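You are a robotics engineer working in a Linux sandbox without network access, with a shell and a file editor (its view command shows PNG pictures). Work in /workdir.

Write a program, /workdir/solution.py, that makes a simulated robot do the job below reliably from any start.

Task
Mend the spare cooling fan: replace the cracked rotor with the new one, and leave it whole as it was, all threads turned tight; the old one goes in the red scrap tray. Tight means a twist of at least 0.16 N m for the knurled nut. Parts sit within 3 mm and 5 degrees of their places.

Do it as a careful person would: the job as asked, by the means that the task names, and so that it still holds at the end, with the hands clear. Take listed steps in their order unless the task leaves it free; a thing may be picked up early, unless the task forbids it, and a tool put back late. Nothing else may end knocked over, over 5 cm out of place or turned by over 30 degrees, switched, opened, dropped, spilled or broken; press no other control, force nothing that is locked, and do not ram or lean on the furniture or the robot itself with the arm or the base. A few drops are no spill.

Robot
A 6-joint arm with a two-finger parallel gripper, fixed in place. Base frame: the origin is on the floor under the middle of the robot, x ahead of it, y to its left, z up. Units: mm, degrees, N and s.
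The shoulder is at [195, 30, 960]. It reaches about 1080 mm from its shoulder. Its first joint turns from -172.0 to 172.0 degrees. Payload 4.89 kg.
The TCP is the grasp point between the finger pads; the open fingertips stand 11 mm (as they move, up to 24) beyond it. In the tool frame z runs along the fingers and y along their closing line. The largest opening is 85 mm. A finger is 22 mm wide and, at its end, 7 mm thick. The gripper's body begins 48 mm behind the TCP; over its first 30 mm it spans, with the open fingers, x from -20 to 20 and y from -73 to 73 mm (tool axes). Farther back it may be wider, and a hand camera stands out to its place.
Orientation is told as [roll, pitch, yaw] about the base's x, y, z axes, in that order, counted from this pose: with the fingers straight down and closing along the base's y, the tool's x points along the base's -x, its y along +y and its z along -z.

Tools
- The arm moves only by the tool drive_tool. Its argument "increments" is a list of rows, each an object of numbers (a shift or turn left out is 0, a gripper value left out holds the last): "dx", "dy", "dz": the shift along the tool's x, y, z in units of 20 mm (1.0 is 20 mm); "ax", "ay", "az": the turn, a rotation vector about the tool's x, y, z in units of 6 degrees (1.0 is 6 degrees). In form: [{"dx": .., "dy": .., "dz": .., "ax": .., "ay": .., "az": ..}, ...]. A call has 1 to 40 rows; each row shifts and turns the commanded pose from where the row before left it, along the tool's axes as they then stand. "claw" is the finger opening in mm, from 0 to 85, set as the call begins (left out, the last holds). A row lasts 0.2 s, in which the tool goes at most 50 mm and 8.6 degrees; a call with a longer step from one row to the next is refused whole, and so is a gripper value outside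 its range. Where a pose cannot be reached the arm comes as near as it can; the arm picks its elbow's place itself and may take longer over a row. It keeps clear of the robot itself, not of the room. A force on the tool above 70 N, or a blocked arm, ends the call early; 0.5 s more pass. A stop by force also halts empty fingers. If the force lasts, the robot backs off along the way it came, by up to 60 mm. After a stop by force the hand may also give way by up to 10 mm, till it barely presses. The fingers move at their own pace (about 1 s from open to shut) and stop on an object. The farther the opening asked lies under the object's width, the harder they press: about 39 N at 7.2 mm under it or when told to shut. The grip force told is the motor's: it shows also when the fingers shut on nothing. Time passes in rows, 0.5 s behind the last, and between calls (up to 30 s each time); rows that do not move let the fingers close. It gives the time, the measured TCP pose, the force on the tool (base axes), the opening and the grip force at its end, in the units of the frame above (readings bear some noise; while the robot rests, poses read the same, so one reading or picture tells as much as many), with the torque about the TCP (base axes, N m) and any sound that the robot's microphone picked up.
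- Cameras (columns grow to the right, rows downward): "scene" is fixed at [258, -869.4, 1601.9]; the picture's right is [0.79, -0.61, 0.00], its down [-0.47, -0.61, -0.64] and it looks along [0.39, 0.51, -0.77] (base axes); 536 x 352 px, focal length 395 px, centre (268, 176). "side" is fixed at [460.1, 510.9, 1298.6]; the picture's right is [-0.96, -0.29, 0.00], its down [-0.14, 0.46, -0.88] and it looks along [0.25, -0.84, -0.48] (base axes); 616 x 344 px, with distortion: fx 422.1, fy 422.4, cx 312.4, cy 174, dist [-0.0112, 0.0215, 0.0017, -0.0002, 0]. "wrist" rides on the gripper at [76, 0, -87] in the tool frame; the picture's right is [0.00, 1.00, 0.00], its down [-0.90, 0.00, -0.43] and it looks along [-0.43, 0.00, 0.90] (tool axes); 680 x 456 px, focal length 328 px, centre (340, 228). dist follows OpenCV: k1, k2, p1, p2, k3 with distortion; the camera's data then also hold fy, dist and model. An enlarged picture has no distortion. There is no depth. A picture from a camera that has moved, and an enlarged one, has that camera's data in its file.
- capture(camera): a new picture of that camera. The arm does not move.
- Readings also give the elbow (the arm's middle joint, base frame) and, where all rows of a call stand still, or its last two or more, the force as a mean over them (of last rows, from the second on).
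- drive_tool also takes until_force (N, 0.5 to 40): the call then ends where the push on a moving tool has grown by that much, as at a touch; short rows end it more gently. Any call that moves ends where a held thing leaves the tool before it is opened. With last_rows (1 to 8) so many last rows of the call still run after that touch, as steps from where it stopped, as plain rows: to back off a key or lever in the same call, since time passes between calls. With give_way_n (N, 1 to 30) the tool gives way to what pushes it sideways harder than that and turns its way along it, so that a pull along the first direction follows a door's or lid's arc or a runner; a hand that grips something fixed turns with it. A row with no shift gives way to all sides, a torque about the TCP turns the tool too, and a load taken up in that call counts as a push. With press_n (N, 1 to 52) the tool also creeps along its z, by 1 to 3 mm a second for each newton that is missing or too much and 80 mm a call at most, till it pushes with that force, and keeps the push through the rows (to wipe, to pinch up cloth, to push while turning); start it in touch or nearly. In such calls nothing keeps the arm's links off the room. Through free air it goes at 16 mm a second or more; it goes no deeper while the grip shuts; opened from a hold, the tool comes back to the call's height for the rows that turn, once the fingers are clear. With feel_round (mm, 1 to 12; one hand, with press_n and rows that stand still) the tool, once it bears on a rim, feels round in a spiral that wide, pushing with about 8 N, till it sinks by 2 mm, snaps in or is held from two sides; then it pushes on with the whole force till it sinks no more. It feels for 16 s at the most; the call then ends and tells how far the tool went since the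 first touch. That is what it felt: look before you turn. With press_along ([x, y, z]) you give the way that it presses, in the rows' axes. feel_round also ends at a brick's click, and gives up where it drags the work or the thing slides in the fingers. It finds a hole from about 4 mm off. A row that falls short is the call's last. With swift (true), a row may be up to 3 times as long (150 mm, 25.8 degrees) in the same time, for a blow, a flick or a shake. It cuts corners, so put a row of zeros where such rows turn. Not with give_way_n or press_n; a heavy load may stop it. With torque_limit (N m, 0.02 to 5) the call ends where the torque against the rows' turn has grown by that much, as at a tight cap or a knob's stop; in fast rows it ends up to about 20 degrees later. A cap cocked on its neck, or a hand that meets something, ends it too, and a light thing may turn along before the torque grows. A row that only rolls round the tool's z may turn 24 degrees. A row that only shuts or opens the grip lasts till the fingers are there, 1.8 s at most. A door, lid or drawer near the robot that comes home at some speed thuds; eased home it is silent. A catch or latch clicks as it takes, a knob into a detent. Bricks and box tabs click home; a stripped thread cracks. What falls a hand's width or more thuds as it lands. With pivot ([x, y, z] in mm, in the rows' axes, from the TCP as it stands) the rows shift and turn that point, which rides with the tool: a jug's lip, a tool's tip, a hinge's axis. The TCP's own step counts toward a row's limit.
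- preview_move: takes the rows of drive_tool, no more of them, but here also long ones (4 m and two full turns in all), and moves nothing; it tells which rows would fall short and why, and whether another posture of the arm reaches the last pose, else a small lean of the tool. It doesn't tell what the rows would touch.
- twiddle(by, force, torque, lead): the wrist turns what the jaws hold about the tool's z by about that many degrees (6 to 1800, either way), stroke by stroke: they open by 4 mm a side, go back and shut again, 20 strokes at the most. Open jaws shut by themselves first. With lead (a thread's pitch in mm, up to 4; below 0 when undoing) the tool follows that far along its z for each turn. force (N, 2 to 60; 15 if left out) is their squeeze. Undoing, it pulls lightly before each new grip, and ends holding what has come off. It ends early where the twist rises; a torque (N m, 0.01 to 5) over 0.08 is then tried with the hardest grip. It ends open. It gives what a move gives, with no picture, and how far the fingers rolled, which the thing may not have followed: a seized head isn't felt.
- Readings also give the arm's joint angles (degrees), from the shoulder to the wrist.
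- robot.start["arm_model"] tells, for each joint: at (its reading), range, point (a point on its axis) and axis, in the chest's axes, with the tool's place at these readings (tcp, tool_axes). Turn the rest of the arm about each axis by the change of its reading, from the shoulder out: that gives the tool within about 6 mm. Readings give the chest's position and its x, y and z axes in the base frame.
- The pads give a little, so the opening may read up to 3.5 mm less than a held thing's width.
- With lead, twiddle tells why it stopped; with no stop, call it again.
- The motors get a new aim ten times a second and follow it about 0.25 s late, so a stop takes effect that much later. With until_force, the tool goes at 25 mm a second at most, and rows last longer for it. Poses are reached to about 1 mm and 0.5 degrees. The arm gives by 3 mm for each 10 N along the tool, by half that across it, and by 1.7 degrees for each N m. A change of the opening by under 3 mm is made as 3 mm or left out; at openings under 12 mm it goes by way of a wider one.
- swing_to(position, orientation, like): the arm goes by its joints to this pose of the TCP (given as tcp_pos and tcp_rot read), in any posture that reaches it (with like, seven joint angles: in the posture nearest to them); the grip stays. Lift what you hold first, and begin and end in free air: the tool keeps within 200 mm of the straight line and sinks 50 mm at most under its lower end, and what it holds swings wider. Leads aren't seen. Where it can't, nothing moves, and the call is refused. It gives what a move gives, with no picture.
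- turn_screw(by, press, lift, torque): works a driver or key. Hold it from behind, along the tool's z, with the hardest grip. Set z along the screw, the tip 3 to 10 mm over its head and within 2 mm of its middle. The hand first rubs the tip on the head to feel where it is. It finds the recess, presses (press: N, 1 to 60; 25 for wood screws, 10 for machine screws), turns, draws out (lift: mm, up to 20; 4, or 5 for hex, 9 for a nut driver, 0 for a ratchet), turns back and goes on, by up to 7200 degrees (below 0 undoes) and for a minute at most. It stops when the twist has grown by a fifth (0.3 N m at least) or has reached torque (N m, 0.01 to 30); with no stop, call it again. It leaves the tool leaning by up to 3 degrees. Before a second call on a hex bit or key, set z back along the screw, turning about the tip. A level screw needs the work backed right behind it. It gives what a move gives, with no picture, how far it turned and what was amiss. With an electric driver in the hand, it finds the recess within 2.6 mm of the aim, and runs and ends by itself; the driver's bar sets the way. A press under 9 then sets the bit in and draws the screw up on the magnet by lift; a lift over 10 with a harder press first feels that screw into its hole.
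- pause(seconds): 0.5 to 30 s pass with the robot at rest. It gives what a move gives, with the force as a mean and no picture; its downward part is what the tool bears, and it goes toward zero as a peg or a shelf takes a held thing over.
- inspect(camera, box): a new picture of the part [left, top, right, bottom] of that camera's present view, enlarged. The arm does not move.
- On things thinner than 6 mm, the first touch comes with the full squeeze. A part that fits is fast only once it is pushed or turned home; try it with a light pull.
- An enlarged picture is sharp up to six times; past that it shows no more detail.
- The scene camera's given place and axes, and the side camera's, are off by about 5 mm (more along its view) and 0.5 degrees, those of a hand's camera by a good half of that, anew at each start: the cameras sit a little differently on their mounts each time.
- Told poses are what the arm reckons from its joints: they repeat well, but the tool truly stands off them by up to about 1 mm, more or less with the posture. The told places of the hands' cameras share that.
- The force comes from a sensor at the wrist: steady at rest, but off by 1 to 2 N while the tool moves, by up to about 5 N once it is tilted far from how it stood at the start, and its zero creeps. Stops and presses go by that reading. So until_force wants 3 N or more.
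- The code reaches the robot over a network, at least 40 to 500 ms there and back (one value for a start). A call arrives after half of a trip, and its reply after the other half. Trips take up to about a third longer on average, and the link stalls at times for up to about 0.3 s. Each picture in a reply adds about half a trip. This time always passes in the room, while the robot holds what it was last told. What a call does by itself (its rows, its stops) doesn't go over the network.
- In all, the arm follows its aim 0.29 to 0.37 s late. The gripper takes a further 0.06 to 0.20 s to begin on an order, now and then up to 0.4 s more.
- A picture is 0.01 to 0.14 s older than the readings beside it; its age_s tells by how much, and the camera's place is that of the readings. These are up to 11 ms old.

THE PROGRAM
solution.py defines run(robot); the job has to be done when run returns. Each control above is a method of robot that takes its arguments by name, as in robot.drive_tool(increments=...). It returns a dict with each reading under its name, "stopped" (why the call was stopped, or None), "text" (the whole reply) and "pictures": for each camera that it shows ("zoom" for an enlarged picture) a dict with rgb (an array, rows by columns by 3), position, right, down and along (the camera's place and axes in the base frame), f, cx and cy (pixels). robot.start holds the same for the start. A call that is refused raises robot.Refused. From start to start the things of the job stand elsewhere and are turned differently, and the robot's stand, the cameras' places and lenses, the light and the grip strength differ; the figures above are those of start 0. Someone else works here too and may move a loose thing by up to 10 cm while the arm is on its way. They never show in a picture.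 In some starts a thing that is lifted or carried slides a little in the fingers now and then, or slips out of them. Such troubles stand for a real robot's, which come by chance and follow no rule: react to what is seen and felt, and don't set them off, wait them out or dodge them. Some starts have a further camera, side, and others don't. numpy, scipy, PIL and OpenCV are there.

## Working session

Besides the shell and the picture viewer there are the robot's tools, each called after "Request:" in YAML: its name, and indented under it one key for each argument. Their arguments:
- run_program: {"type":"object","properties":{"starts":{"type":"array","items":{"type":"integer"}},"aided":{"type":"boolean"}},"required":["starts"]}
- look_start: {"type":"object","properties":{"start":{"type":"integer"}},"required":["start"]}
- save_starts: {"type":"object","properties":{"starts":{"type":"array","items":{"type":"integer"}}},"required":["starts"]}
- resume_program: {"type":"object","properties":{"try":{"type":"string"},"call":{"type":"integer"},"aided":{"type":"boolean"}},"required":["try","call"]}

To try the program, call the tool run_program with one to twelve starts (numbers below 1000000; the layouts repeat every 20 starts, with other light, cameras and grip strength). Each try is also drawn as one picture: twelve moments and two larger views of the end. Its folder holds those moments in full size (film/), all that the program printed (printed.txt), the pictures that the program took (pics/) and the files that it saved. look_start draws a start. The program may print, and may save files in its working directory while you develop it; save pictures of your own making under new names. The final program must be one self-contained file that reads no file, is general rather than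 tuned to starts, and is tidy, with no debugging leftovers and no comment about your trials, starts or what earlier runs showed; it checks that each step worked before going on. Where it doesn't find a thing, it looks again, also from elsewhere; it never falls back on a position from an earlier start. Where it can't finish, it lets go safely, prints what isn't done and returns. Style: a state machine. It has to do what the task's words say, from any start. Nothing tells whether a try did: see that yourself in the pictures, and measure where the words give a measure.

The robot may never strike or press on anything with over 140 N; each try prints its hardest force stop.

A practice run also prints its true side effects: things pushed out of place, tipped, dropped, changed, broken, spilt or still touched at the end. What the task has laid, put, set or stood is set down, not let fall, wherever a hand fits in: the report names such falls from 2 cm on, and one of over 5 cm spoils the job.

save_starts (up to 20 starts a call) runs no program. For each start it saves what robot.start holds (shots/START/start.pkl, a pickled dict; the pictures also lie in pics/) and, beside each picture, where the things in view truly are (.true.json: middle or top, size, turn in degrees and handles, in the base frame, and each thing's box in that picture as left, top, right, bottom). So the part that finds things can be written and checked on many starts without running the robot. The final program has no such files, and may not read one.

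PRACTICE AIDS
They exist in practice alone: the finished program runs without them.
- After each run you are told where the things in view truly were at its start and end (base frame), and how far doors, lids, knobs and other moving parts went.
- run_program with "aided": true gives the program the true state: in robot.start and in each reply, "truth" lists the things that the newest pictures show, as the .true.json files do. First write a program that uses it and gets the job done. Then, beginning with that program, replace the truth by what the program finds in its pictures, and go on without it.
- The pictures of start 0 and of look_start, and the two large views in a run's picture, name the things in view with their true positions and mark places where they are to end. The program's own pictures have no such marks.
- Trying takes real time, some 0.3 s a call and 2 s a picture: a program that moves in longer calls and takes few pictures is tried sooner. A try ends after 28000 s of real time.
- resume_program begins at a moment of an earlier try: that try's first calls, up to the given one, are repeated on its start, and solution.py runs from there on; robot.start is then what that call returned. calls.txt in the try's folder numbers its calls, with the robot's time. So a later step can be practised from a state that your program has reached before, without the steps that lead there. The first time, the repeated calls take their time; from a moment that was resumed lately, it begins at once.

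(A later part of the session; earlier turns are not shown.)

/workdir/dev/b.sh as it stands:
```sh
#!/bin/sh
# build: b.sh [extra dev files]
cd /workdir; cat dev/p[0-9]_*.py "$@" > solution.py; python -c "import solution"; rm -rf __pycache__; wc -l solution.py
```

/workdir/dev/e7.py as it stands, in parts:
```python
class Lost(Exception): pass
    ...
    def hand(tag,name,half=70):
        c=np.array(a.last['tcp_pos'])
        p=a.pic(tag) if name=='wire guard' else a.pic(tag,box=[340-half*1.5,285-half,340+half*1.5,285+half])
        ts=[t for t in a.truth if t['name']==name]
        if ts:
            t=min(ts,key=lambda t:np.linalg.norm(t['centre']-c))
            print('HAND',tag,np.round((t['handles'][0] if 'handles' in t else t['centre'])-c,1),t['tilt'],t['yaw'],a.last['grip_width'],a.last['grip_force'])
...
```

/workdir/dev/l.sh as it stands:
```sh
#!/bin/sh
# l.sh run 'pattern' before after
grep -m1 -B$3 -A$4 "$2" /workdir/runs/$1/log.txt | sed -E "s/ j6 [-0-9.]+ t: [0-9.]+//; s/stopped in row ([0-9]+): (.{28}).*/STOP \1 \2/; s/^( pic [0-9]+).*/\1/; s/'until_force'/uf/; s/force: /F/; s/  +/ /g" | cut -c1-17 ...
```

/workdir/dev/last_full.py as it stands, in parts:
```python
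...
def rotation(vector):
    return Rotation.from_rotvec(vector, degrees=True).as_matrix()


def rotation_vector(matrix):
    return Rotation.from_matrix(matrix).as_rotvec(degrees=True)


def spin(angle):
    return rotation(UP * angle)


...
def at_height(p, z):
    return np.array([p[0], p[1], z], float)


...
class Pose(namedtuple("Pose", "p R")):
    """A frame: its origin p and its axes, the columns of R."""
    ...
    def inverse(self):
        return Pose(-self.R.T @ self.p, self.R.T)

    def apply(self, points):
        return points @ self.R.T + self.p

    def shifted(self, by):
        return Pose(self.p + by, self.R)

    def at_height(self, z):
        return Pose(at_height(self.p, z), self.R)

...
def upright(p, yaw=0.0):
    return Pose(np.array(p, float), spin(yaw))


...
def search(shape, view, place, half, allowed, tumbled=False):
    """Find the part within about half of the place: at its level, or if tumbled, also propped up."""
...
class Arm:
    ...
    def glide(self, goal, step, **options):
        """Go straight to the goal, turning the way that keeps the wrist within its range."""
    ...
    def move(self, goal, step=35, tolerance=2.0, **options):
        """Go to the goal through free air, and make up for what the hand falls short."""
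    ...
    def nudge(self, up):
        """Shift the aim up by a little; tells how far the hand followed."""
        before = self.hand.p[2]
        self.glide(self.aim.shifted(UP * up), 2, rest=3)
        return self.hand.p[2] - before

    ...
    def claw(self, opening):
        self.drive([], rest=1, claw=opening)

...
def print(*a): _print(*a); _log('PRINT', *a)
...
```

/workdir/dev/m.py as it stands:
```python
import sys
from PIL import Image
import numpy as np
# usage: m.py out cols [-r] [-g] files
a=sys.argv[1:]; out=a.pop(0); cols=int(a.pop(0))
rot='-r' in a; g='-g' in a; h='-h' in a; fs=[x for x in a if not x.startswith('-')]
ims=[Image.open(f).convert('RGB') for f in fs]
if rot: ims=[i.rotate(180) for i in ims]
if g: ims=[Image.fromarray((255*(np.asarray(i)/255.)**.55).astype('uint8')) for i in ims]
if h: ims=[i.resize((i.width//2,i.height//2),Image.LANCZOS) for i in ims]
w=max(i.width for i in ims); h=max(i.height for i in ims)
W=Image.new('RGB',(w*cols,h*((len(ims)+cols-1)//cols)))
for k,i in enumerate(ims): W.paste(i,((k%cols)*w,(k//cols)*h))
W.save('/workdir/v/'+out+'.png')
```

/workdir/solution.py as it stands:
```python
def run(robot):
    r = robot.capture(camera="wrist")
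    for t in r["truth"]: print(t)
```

Request:
resume_program:
  try: "runs/015_start56"
  call: 233
  aided: true

```text
start 56: the program ran to its end; ended at 466 s after 1 calls; force stops 0; side effects: none; picture: runs/016_start56/film.png
truly, at the start (base frame, mm): new rotor middle [609.0, 9.0, 757.0], turned -12.0 degrees; wire guard middle [620.0, -260.0, 808.0], turned -90.0 degrees; retaining cap middle [738.0, -260.0, 809.0], turned -90.0 degrees; retaining cap middle [537.0, -144.0, 809.0], turned -90.0 degrees; retaining cap middle [537.0, -376.0, 809.0], turned -90.0 degrees; cracked rotor middle [604.0, -260.0, 771.0], turned -90.0 degrees; red scrap tray top [604.0, -580.0, 744.0], turned -90.0 degrees; red scrap tray middle [604.0, -580.0, 755.0], turned -90.0 degrees
truly, at the end (base frame, mm): new rotor middle [604.0, -260.0, 771.0], turned -12.0 degrees; wire guard middle [385.0, 155.0, 758.0], turned -90.0 degrees; knurled nut middle [440.0, -299.0, 747.0], turned -109.0 degrees; retaining cap middle [393.0, -349.0, 754.0], turned -90.0 degrees; retaining cap middle [394.0, -169.0, 754.0], turned -30.0 degrees; retaining cap middle [417.0, -80.0, 754.0], turned -150.0 degrees; cracked rotor middle [603.0, -581.0, 761.0], turned -90.0 degrees; red scrap tray top [604.0, -580.0, 744.0], turned -90.0 degrees; red scrap tray middle [604.0, -580.0, 755.0], turned -90.0 degrees; leaflet middle [893.0, -248.0, 873.0], turned -91.0 degrees
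{'name': 'new rotor', 'centre': [604.0, -260.0, 771.0], 'size': [210.0, 212.0, 34.0], 'yaw': -12.0, 'tilt': 0, 'foot_top_z': [754.0, 788.0], 'handles': [[604.0, -260.0, 781.0]]}
{'name': 'wire guard', 'centre': [385.0, 155.0, 758.0], 'size': [250.0, 256.0, 37.0], 'yaw': -90.0, 'tilt': 0, 'foot_top_z': [740.0, 777.0], 'handles': [[369.0, 156.0, 770.0]]}
{'name': 'knurled nut', 'centre': [440.0, -299.0, 747.0], 'size': [30.0, 30.0, 14.0], 'yaw': -109.0, 'tilt': 180, 'foot_top_z': [740.0, 754.0]}
{'name': 'retaining cap', 'centre': [393.0, -349.0, 754.0], 'size': [22.0, 22.0, 29.0], 'yaw': -90.0, 'tilt': 0, 'foot_top_z': [740.0, 769.0]}
{'name': 'retaining cap', 'centre': [394.0, -169.0, 754.0], 'size': [22.0, 22.0, 29.0], 'yaw': -30.0, 'tilt': 0, 'foot_top_z': [740.0, 769.0]}
{'name': 'retaining cap', 'centre': [417.0, -80.0, 754.0], 'size': [22.0, 22.0, 29.0], 'yaw': -150.0, 'tilt': 0, 'foot_top_z': [740.0, 769.0]}
{'name': 'cracked rotor', 'centre': [603.0, -581.0, 761.0], 'size': [210.0, 212.0, 34.0], 'yaw': -90.0, 'tilt': 0, 'foot_top_z': [744.0, 778.0], 'handles': [[603.0, -581.0, 771.0]]}
{'name': 'red scrap tray', 'top': [604.0, -580.0, 744.0], 'size': [252.0, 252.0], 'yaw': -90.0}
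{'name': 'red scrap tray', 'centre': [604.0, -580.0, 755.0], 'size': [260.0, 260.0, 30.0], 'yaw': -90.0, 'tilt': 0, 'foot_top_z': [740.0, 770.0]}
{'name': 'leaflet', 'centre': [893.0, -248.0, 873.0], 'size': [420.0, 193.0, 265.0], 'yaw': -91.0, 'tilt': 0, 'foot_top_z': [740.0, 1005.0]}
```

```bash
cd /workdir; grep -h -A0 "LOST" runs/011_start*/printed.txt runs/011_start*/log.txt | cut -c1-80; for r in runs/011_start*; do [ -f $r/lost.png ] && echo $r $(grep -h HAND $r/log.txt $r/printed.txt | tail -1); done; awk '$2>84 && $2<96' runs/015_start52/calls.txt | cut -c1-120; awk '$2>443 && $2<452' runs/015_start56/calls.txt | cut -c1-120;  grep -m1 -B4 "PRINT Trying to start" runs/015_start62/log.txt | grep -o " t: [0-9.]*"; grep -m1 -B3 "PRINT Trying to start" runs/015_start56/log.txt | grep -o " t: [0-9.]*"; dev/l.sh 015_start62 "PRINT Trying to start" 0 12 | grep SEE; grep -h GRIP runs/01[45]_*/log.txt | python -c "
import sys,re
for l in sys.stdin:
    p=[float(x) for x in re.search(r'\[(.*?)\]',l)[1].split()]; z={'cap':3,'nut':12,'guard':10}.get(l.split()[1],11); t=float(l.split(' t')[-1])
    if (abs(p[2]+z)>1.6 or abs(p[0])>2 or t>1.5) and not 7<t<9: print(l.strip())
"
```

```text
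LOST t: 305.1
--
LOST t: 406.1
--
LOST t: 305.2
--
LOST stuck
runs/011_start1 HAND hnb [ -0.5 0.5 -19.1] 0 -157.0 27.6 41.5
runs/011_start10 HAND hra [ 0.1 0.9 -19.4] 1 7.0 37.8 38.8
runs/011_start3 HAND hoa [ 3.4 -3.4 -19.1] 0 -90.0 38.0 41.5
runs/011_start7 HAND hgd [-1.000e-01 8.000e-01 -1.153e+02] 0 -89.0 20.2 0.0
53 85.2 s drive_tool
54 85.3 s inspect
55 86.8 s drive_tool
56 89.5 s drive_tool
57 90.7 s drive_tool
58 93.4 s drive_tool
59 95.0 s drive_tool
60 95.1 s inspect
219 443.1 s inspect
220 446.5 s drive_tool
221 446.7 s inspect
222 448.5 s drive_tool
223 451.3 s drive_tool
 t: 408.4
 t: 411.1
 t: 413.0
 t: 448.5
 t: 451.3
SEE fit_resting [ 369.3 -334.1 896.9] y0.0 t54.9 0.59
SEE fit_resting [ 385.8 -336.9 918.9] y-8.2 t82.5 0.17
SEE search [ 488.5 -248.6 754.6] y0.0 t0.0 0.42
GRIP new rotor [ -0.   -0.6 -15.7] y0.2 t0.2
GRIP cap [-1.3  0.7 -1.5] y60.0 t1.6
GRIP cap [-0.6 -0.  -2.6] y-60.2 t6.8
GRIP cap [-0.3 -0.9 -1.1] y-0.1 t0.2
GRIP cap [-1.4 -0.5 -4.2] y-60.2 t2.0
GRIP nut [  0.8  -0.2 -14.9] y-122.0 t0.1
GRIP cap [-0.5 -0.4 -2.6] y59.8 t2.2
GRIP cap [ 0.2  0.  -3.5] y-60.3 t4.3
GRIP guard [ -1.2  -0.4 -16.7] y0.1 t0.1
GRIP cracked rotor [  0.1  -0.4 -14.9] y0.0 t0.4
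GRIP cap [-0.1 -0.  -4.3] y-0.1 t3.7
GRIP cap [ 0.2  0.7 -3.4] y-0.2 t3.8
GRIP cap [ 0.9  0.6 -3. ] y59.8 t4.5
GRIP new rotor [  0.3   0.6 -12.9] y0.2 t0.0
GRIP cap [ 0.1  0.9 -4.8] y59.7 t0.2
GRIP cap [ 0.3  0.4 -3.7] y-0.1 t3.9
GRIP cap [-0.1  0.6 -1.7] y-60.2 t3.6
GRIP cap [-0.4  0.5 -4.8] y-60.0 t0.3
GRIP guard [  0.7  -0.2 -15.1] y0.9 t0.4
GRIP guard [  0.2  -0.5 -15. ] y1.6 t0.6
GRIP cap [-0.1 -0.2 -4.2] y-59.9 t6.6
GRIP nut [  0.    0.5 -14.3] y0.2 t0.3
GRIP guard [ -0.2   0.4 -13.4] y-0.8 t0.3
GRIP nut [ -1.3   0.4 -15.1] y0.1 t0.1
```

```bash
cd /workdir; cat > dev/e8.py <<'E'
def run(robot):
    a=Arm(robot)
    def tr(tag):
        r=robot.capture(camera='wrist')
        ts=[t for t in r['truth'] if t['name']==NAME]
        t=min(ts,key=lambda t:np.linalg.norm(t['centre']-a.hand.p)) if ts else None
        print(tag,r['t'],r['grip_width'],r['grip_force'],t and (np.round(a.hand.inverse().apply(np.array(t['centre'])),1),t['tilt']))
    try:
        a.glide(a.aim.shifted(UP*DZ),10); a.claw(CLAW); tr('closed')
        a.glide(a.aim.shifted(UP*48),5,until_force=30); tr('up')
        a.move(upright([544.7,-120.4,878.6])); tr('over')
        a.move(upright([544.7,-120.4,795])); tr('down')
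        a.nudge(-2); tr('w')
    except Setback as e: print(e); tr('lost')
NAME='retaining cap'; DZ=6; CLAW=6
E
dev/b.sh dev/e8.py
```

```text
1260 solution.py
```

Request:
resume_program:
  try: "runs/015_start52"
  call: 53
  aided: true

```text
start 52: the program crashed; ended at 88 s after 3 calls; force stops 0; side effects: fn cap is still touched; picture: runs/017_start52/film.png
truly, at the start (base frame, mm): new rotor middle [755.0, 89.0, 757.0], turned -155.0 degrees; wire guard middle [770.0, -210.0, 808.0], turned -90.0 degrees; knurled nut middle [754.0, -210.0, 795.0], turned -90.0 degrees; retaining cap middle [888.0, -210.0, 809.0], turned -90.0 degrees; retaining cap middle [687.0, -94.0, 809.0], turned -90.0 degrees; retaining cap middle [687.0, -326.0, 809.0], turned -90.0 degrees; cracked rotor middle [754.0, -210.0, 771.0], turned -90.0 degrees; red scrap tray top [754.0, -530.0, 744.0], turned -90.0 degrees
truly, at the end (base frame, mm): new rotor middle [755.0, 89.0, 757.0], turned -155.0 degrees; wire guard middle [770.0, -210.0, 808.0], turned -90.0 degrees; knurled nut middle [754.0, -210.0, 795.0], turned -90.0 degrees; retaining cap middle [544.0, -299.0, 754.0], turned -83.0 degrees; retaining cap middle [687.0, -94.0, 809.0], turned -90.0 degrees; retaining cap middle [687.0, -326.0, 809.0], turned -90.0 degrees; cracked rotor middle [754.0, -210.0, 771.0], turned -90.0 degrees; red scrap tray top [754.0, -530.0, 744.0], turned -90.0 degrees; leaflet middle [1034.0, -153.0, 873.0], turned -86.0 degrees; red scrap tray middle [754.0, -530.0, 755.0], turned -90.0 degrees
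Traceback (most recent call last):
  File "solution.py", line 1254, in run
    a.glide(a.aim.shifted(UP*DZ),10); a.claw(CLAW); tr('closed')
                                                    ~~^^^^^^^^^^
  File "solution.py", line 1252, in tr
    print(tag,r['t'],r['grip_width'],r['grip_force'],t and (np.round(a.hand.inverse().apply(np.array(t['centre'])),1),t['tilt']))
              ~^^^^^
KeyError: 't'
```

```bash
cd /workdir; sed -i "s/r\['t'\],r\['grip_width'\],r\['grip_force'\]/a.text.split()[1],a.opening,a.text.split('grip_force:')[1].split()[0]/" dev/e8.py; dev/b.sh dev/e8.py
```

```text
1260 solution.py
```

Request:
resume_program:
  try: "runs/015_start52"
  call: 53
  aided: true

```text
start 52: the program ran to its end; ended at 97 s after 11 calls; force stops 0; side effects: fn cap is still touched; picture: runs/018_start52/film.png
truly, at the start (base frame, mm): new rotor middle [755.0, 89.0, 757.0], turned -155.0 degrees; wire guard middle [770.0, -210.0, 808.0], turned -90.0 degrees; knurled nut middle [754.0, -210.0, 795.0], turned -90.0 degrees; retaining cap middle [888.0, -210.0, 809.0], turned -90.0 degrees; retaining cap middle [687.0, -94.0, 809.0], turned -90.0 degrees; retaining cap middle [687.0, -326.0, 809.0], turned -90.0 degrees; cracked rotor middle [754.0, -210.0, 771.0], turned -90.0 degrees; red scrap tray top [754.0, -530.0, 744.0], turned -90.0 degrees
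truly, at the end (base frame, mm): new rotor middle [755.0, 89.0, 757.0], turned -155.0 degrees; wire guard middle [770.0, -210.0, 808.0], turned -90.0 degrees; knurled nut middle [754.0, -210.0, 795.0], turned -90.0 degrees; retaining cap middle [544.0, -299.0, 754.0], turned -83.0 degrees; retaining cap middle [546.0, -121.0, 767.0], turned -29.0 degrees; retaining cap middle [687.0, -326.0, 809.0], turned -90.0 degrees; cracked rotor middle [754.0, -210.0, 771.0], turned -90.0 degrees; red scrap tray top [754.0, -530.0, 744.0], turned -90.0 degrees
closed 87.5 21.7 43.8 (array([ -0.2,   0.1, -25. ]), 0)
up 90.3 21.7 43.9 (array([ -0.5,   0.2, -25.4]), 0)
over 93.1 21.7 43.7 (array([ -0.4,   0. , -24.7]), 0)
down 95.0 21.7 43.7 (array([ -0.6,  -0.1, -24.9]), 0)
w 96.8 21.7 44.3 (array([  0.4,   0. , -24.9]), 0)
```

```bash
cd /workdir; python - <<'E'
s=open('dev/e8.py').read()
a=s.index("        a.glide(a.aim.shifted(UP*DZ)"); b=s.index("    except")
s=s[:a]+"""        a.claw(CLAW)
        a.glide(a.aim.shifted(UP*48),5,until_force=30); tr('up')
        a.move(a.aim.at_height(878),15); tr('over')
"""+s[b:].replace("tr('lost')","tr('lost'); a.nudge(1); tr('l2')").replace("'retaining cap'; DZ=6; CLAW=6","'knurled nut'; CLAW=24")
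open('dev/e9.py','w').write(s)
E
dev/b.sh dev/e9.py
```

```text
1258 solution.py
```

Request:
resume_program:
  try: "runs/015_start56"
  call: 220
  aided: true

```text
start 56: the program ran to its end; ended at 454 s after 5 calls; force stops 0; side effects: none; picture: runs/019_start56/film.png
truly, at the start (base frame, mm): new rotor middle [609.0, 9.0, 757.0], turned -12.0 degrees; wire guard middle [620.0, -260.0, 808.0], turned -90.0 degrees; retaining cap middle [738.0, -260.0, 809.0], turned -90.0 degrees; retaining cap middle [537.0, -144.0, 809.0], turned -90.0 degrees; retaining cap middle [537.0, -376.0, 809.0], turned -90.0 degrees; cracked rotor middle [604.0, -260.0, 771.0], turned -90.0 degrees; red scrap tray top [604.0, -580.0, 744.0], turned -90.0 degrees; red scrap tray middle [604.0, -580.0, 755.0], turned -90.0 degrees
truly, at the end (base frame, mm): new rotor middle [604.0, -260.0, 771.0], turned -12.0 degrees; wire guard middle [385.0, 155.0, 758.0], turned -90.0 degrees; knurled nut middle [338.0, -300.0, 754.0], turned 40.0 degrees; retaining cap middle [393.0, -349.0, 754.0], turned -90.0 degrees; retaining cap middle [394.0, -169.0, 754.0], turned -30.0 degrees; retaining cap middle [417.0, -80.0, 754.0], turned -150.0 degrees; cracked rotor middle [603.0, -581.0, 761.0], turned -90.0 degrees; red scrap tray top [604.0, -580.0, 744.0], turned -90.0 degrees; red scrap tray middle [604.0, -580.0, 755.0], turned -90.0 degrees
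a part slipped out of the fingers
lost 451.5 23.5 0.1 (array([-59.3, -43.7, -60. ]), 90)
l2 453.3 23.5 0.2 (array([-55.5, -40.5, -62.4]), 90)
```

```bash
cd /workdir; cat > dev/e10.py <<'E'
def run(robot):
    a=Arm(robot); print(robot.start['arm_model']['range'], a.base)
    a.move(upright([550,-300,930]))
    def ok(goal):
        s=a.aim.inverse()@goal; v=np.r_[TOOL_AXES@s.p/20,TOOL_AXES@rotation_vector(s.R)/6]
        return robot.preview_move(increments=[dict(zip(("dx","dy","dz","ax","ay","az"),map(float,v)))])['text']
    print(ok(upright([550,-300,900])))
    for b in (-70,20):
      for out in (380,430,480,560,630,680):
        print(b,out,[ 'short' in t or 'reach' in t and 'all' not in t for lean in (55,-30) for t in [ok(Pose(at_height(a.base+spin(b)[:,0]*out,765),spin(b)@rotation([0,lean,0])))]])
    print(ok(Pose(at_height(a.base+spin(-70)[:,0]*720,765),spin(-70)@rotation([0,55,0]))))
    p=at_height(a.base+spin(-72)[:,0]*540,880)
    for lean,z in ((55,775),(-30,790)):
        R=spin(-72)@rotation([0,lean,0]); a.move(Pose(p,R),claw=30); a.move(Pose(at_height(p,z+20),R),10); a.glide(Pose(at_height(p,755),R),3,until_force=3.5); print(a.text); robot.capture(camera='scene'); robot.inspect(camera='scene',box=[150,170,420,350]); a.move(Pose(p,R))
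E
dev/b.sh dev/e10.py
```

```text
1259 solution.py
```

Request:
resume_program:
  try: "runs/015_start56"
  call: 217
  aided: true

```text
start 56: the program ran to its end; ended at 474 s after 39 calls; force stops 0; side effects: none; picture: runs/020_start56/film.png
truly, at the start (base frame, mm): new rotor middle [609.0, 9.0, 757.0], turned -12.0 degrees; wire guard middle [620.0, -260.0, 808.0], turned -90.0 degrees; retaining cap middle [738.0, -260.0, 809.0], turned -90.0 degrees; retaining cap middle [537.0, -144.0, 809.0], turned -90.0 degrees; retaining cap middle [537.0, -376.0, 809.0], turned -90.0 degrees; cracked rotor middle [604.0, -260.0, 771.0], turned -90.0 degrees; red scrap tray top [604.0, -580.0, 744.0], turned -90.0 degrees; red scrap tray middle [604.0, -580.0, 755.0], turned -90.0 degrees
truly, at the end (base frame, mm): new rotor middle [604.0, -260.0, 771.0], turned -12.0 degrees; wire guard middle [385.0, 155.0, 758.0], turned -90.0 degrees; knurled nut middle [394.0, -260.0, 747.0], turned -158.0 degrees; retaining cap middle [393.0, -349.0, 754.0], turned -90.0 degrees; retaining cap middle [394.0, -169.0, 754.0], turned -30.0 degrees; retaining cap middle [417.0, -80.0, 754.0], turned -150.0 degrees; cracked rotor middle [603.0, -581.0, 761.0], turned -90.0 degrees; red scrap tray top [604.0, -580.0, 744.0], turned -90.0 degrees; red scrap tray middle [604.0, -580.0, 755.0], turned -90.0 degrees
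[[-170.0, 170.0], [-95.0, 112.0], [0.0, 0.0], [2.0, 164.0], [-66.0, 273.0], [-170.0, 170.0], [-175.0, 175.0]] [5.990e+01 2.000e-01 9.601e+02]
every row is in reach
-70 380 [True, True]
-70 430 [True, True]
-70 480 [True, True]
-70 560 [True, True]
-70 630 [True, True]
-70 680 [True, True]
20 380 [True, True]
20 430 [True, True]
20 480 [True, True]
20 560 [True, True]
20 630 [True, True]
20 680 [True, True]
would fall short: row 1 (row 1: joint 3 at its end (1 is at the shoulder); short by 36.0 mm and 7.0 degrees; no clear posture reaches the last pose from here; it does with the tool turned by [-16.0, -19.0, -17.0] degrees about the base axes)
t: 458.4
tcp_pos: [227.6, -514.1, 762.6]
tcp_rot: [-0.1, 55.2, -72.1]
force: [0.0, -0.6, -1.0]
moment: [0.14, 0.06, -0.02]
grip_width: 30.5
grip_force: 0.1
joint angles: [-82.4, 54.7, 0.0, 70.0, 70.0, 98.6, -5.9]
elbow: [113.1, -343.1, 1205.1]
joints allow a turn about the tool's z of: [180.0, -170.0]
chest position: [-0.1, 0.2, 960.1]
chest axes: [[1.0, 0.0, 0.0], [0.0, 1.0, 0.0], [0.0, 0.0, 1.0]]
stopped in row 14: the force on the tool changed by as much as was asked; the commanded pose now lies on the row's line, as far along as the tool got
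t: 471.2
tcp_pos: [227.0, -513.5, 766.0]
tcp_rot: [-0.1, -29.7, -71.9]
force: [1.4, 0.3, 2.2]
moment: [0.13, 0.24, -0.1]
grip_width: 30.5
grip_force: 0.1
joint angles: [-90.5, 33.7, 0.0, 135.3, 197.4, 81.1, -16.3]
elbow: [64.9, -236.2, 1313.8]
joints allow a turn about the tool's z of: [190.0, -150.0]
chest position: [-0.1, 0.3, 960.1]
chest axes: [[1.0, 0.0, 0.0], [0.0, 1.0, -0.0001], [0.0, 0.0001, 1.0]]
stopped in row 18: the force on the tool changed by as much as was asked; the commanded pose now lies on the row's line, as far along as the tool got
```

```bash
cd /workdir; python dev/m.py a 2 -g $(ls runs/020_start56/pics/*zoom.png | tail -2); cat > dev/e10.py <<'E'
def run(robot):
    a=Arm(robot)
    a.move(upright([550,-300,930]))
    def ok(goal):
        s=a.aim.inverse()@goal; v=np.r_[TOOL_AXES@s.p/20,TOOL_AXES@rotation_vector(s.R)/6]
        return 'every row' in robot.preview_move(increments=[dict(zip(("dx","dy","dz","ax","ay","az"),map(float,v)))])['text']
    for b in (-70,-30,20):
        print(b,[(out,''.join('Y' if ok(Pose(at_height(a.base+spin(b)[:,0]*(out+d),z),spin(b)@rotation([0,lean,0]))) else '-' for lean,d,z in ((55,0,763),(55,40,880),(-30,0,765),(-30,-25,880)))) for out in (380,420,460,500,560,600,640,680)])
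E
dev/b.sh dev/e10.py
```

```text
1253 solution.py
```

Request:
resume_program:
  try: "runs/015_start56"
  call: 217
  aided: true

```text
start 56: the program ran to its end; ended at 459 s after 97 calls; force stops 0; side effects: none; picture: runs/021_start56/film.png
truly, at the start (base frame, mm): new rotor middle [609.0, 9.0, 757.0], turned -12.0 degrees; wire guard middle [620.0, -260.0, 808.0], turned -90.0 degrees; retaining cap middle [738.0, -260.0, 809.0], turned -90.0 degrees; retaining cap middle [537.0, -144.0, 809.0], turned -90.0 degrees; retaining cap middle [537.0, -376.0, 809.0], turned -90.0 degrees; cracked rotor middle [604.0, -260.0, 771.0], turned -90.0 degrees; red scrap tray top [604.0, -580.0, 744.0], turned -90.0 degrees; red scrap tray middle [604.0, -580.0, 755.0], turned -90.0 degrees
truly, at the end (base frame, mm): new rotor middle [604.0, -260.0, 771.0], turned -12.0 degrees; wire guard middle [385.0, 155.0, 758.0], turned -90.0 degrees; knurled nut middle [394.0, -260.0, 747.0], turned -158.0 degrees; retaining cap middle [393.0, -349.0, 754.0], turned -90.0 degrees; retaining cap middle [394.0, -169.0, 754.0], turned -30.0 degrees; retaining cap middle [417.0, -80.0, 754.0], turned -150.0 degrees; cracked rotor middle [603.0, -581.0, 761.0], turned -90.0 degrees; red scrap tray top [604.0, -580.0, 744.0], turned -90.0 degrees; red scrap tray middle [604.0, -580.0, 755.0], turned -90.0 degrees; leaflet middle [893.0, -248.0, 873.0], turned -91.0 degrees
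-70 [(380, 'YY--'), (420, 'YYYY'), (460, 'YYYY'), (500, 'YYYY'), (560, 'YYYY'), (600, 'YYYY'), (640, 'Y-YY'), (680, 'Y-YY')]
-30 [(380, 'YY--'), (420, 'YYYY'), (460, 'YYYY'), (500, 'YYYY'), (560, 'YYYY'), (600, 'YYYY'), (640, 'Y-YY'), (680, 'Y-YY')]
20 [(380, 'YY--'), (420, 'YYYY'), (460, 'YYYY'), (500, 'YYYY'), (560, 'YYYY'), (600, 'YYYY'), (640, 'Y-YY'), (680, 'Y-YY')]
```

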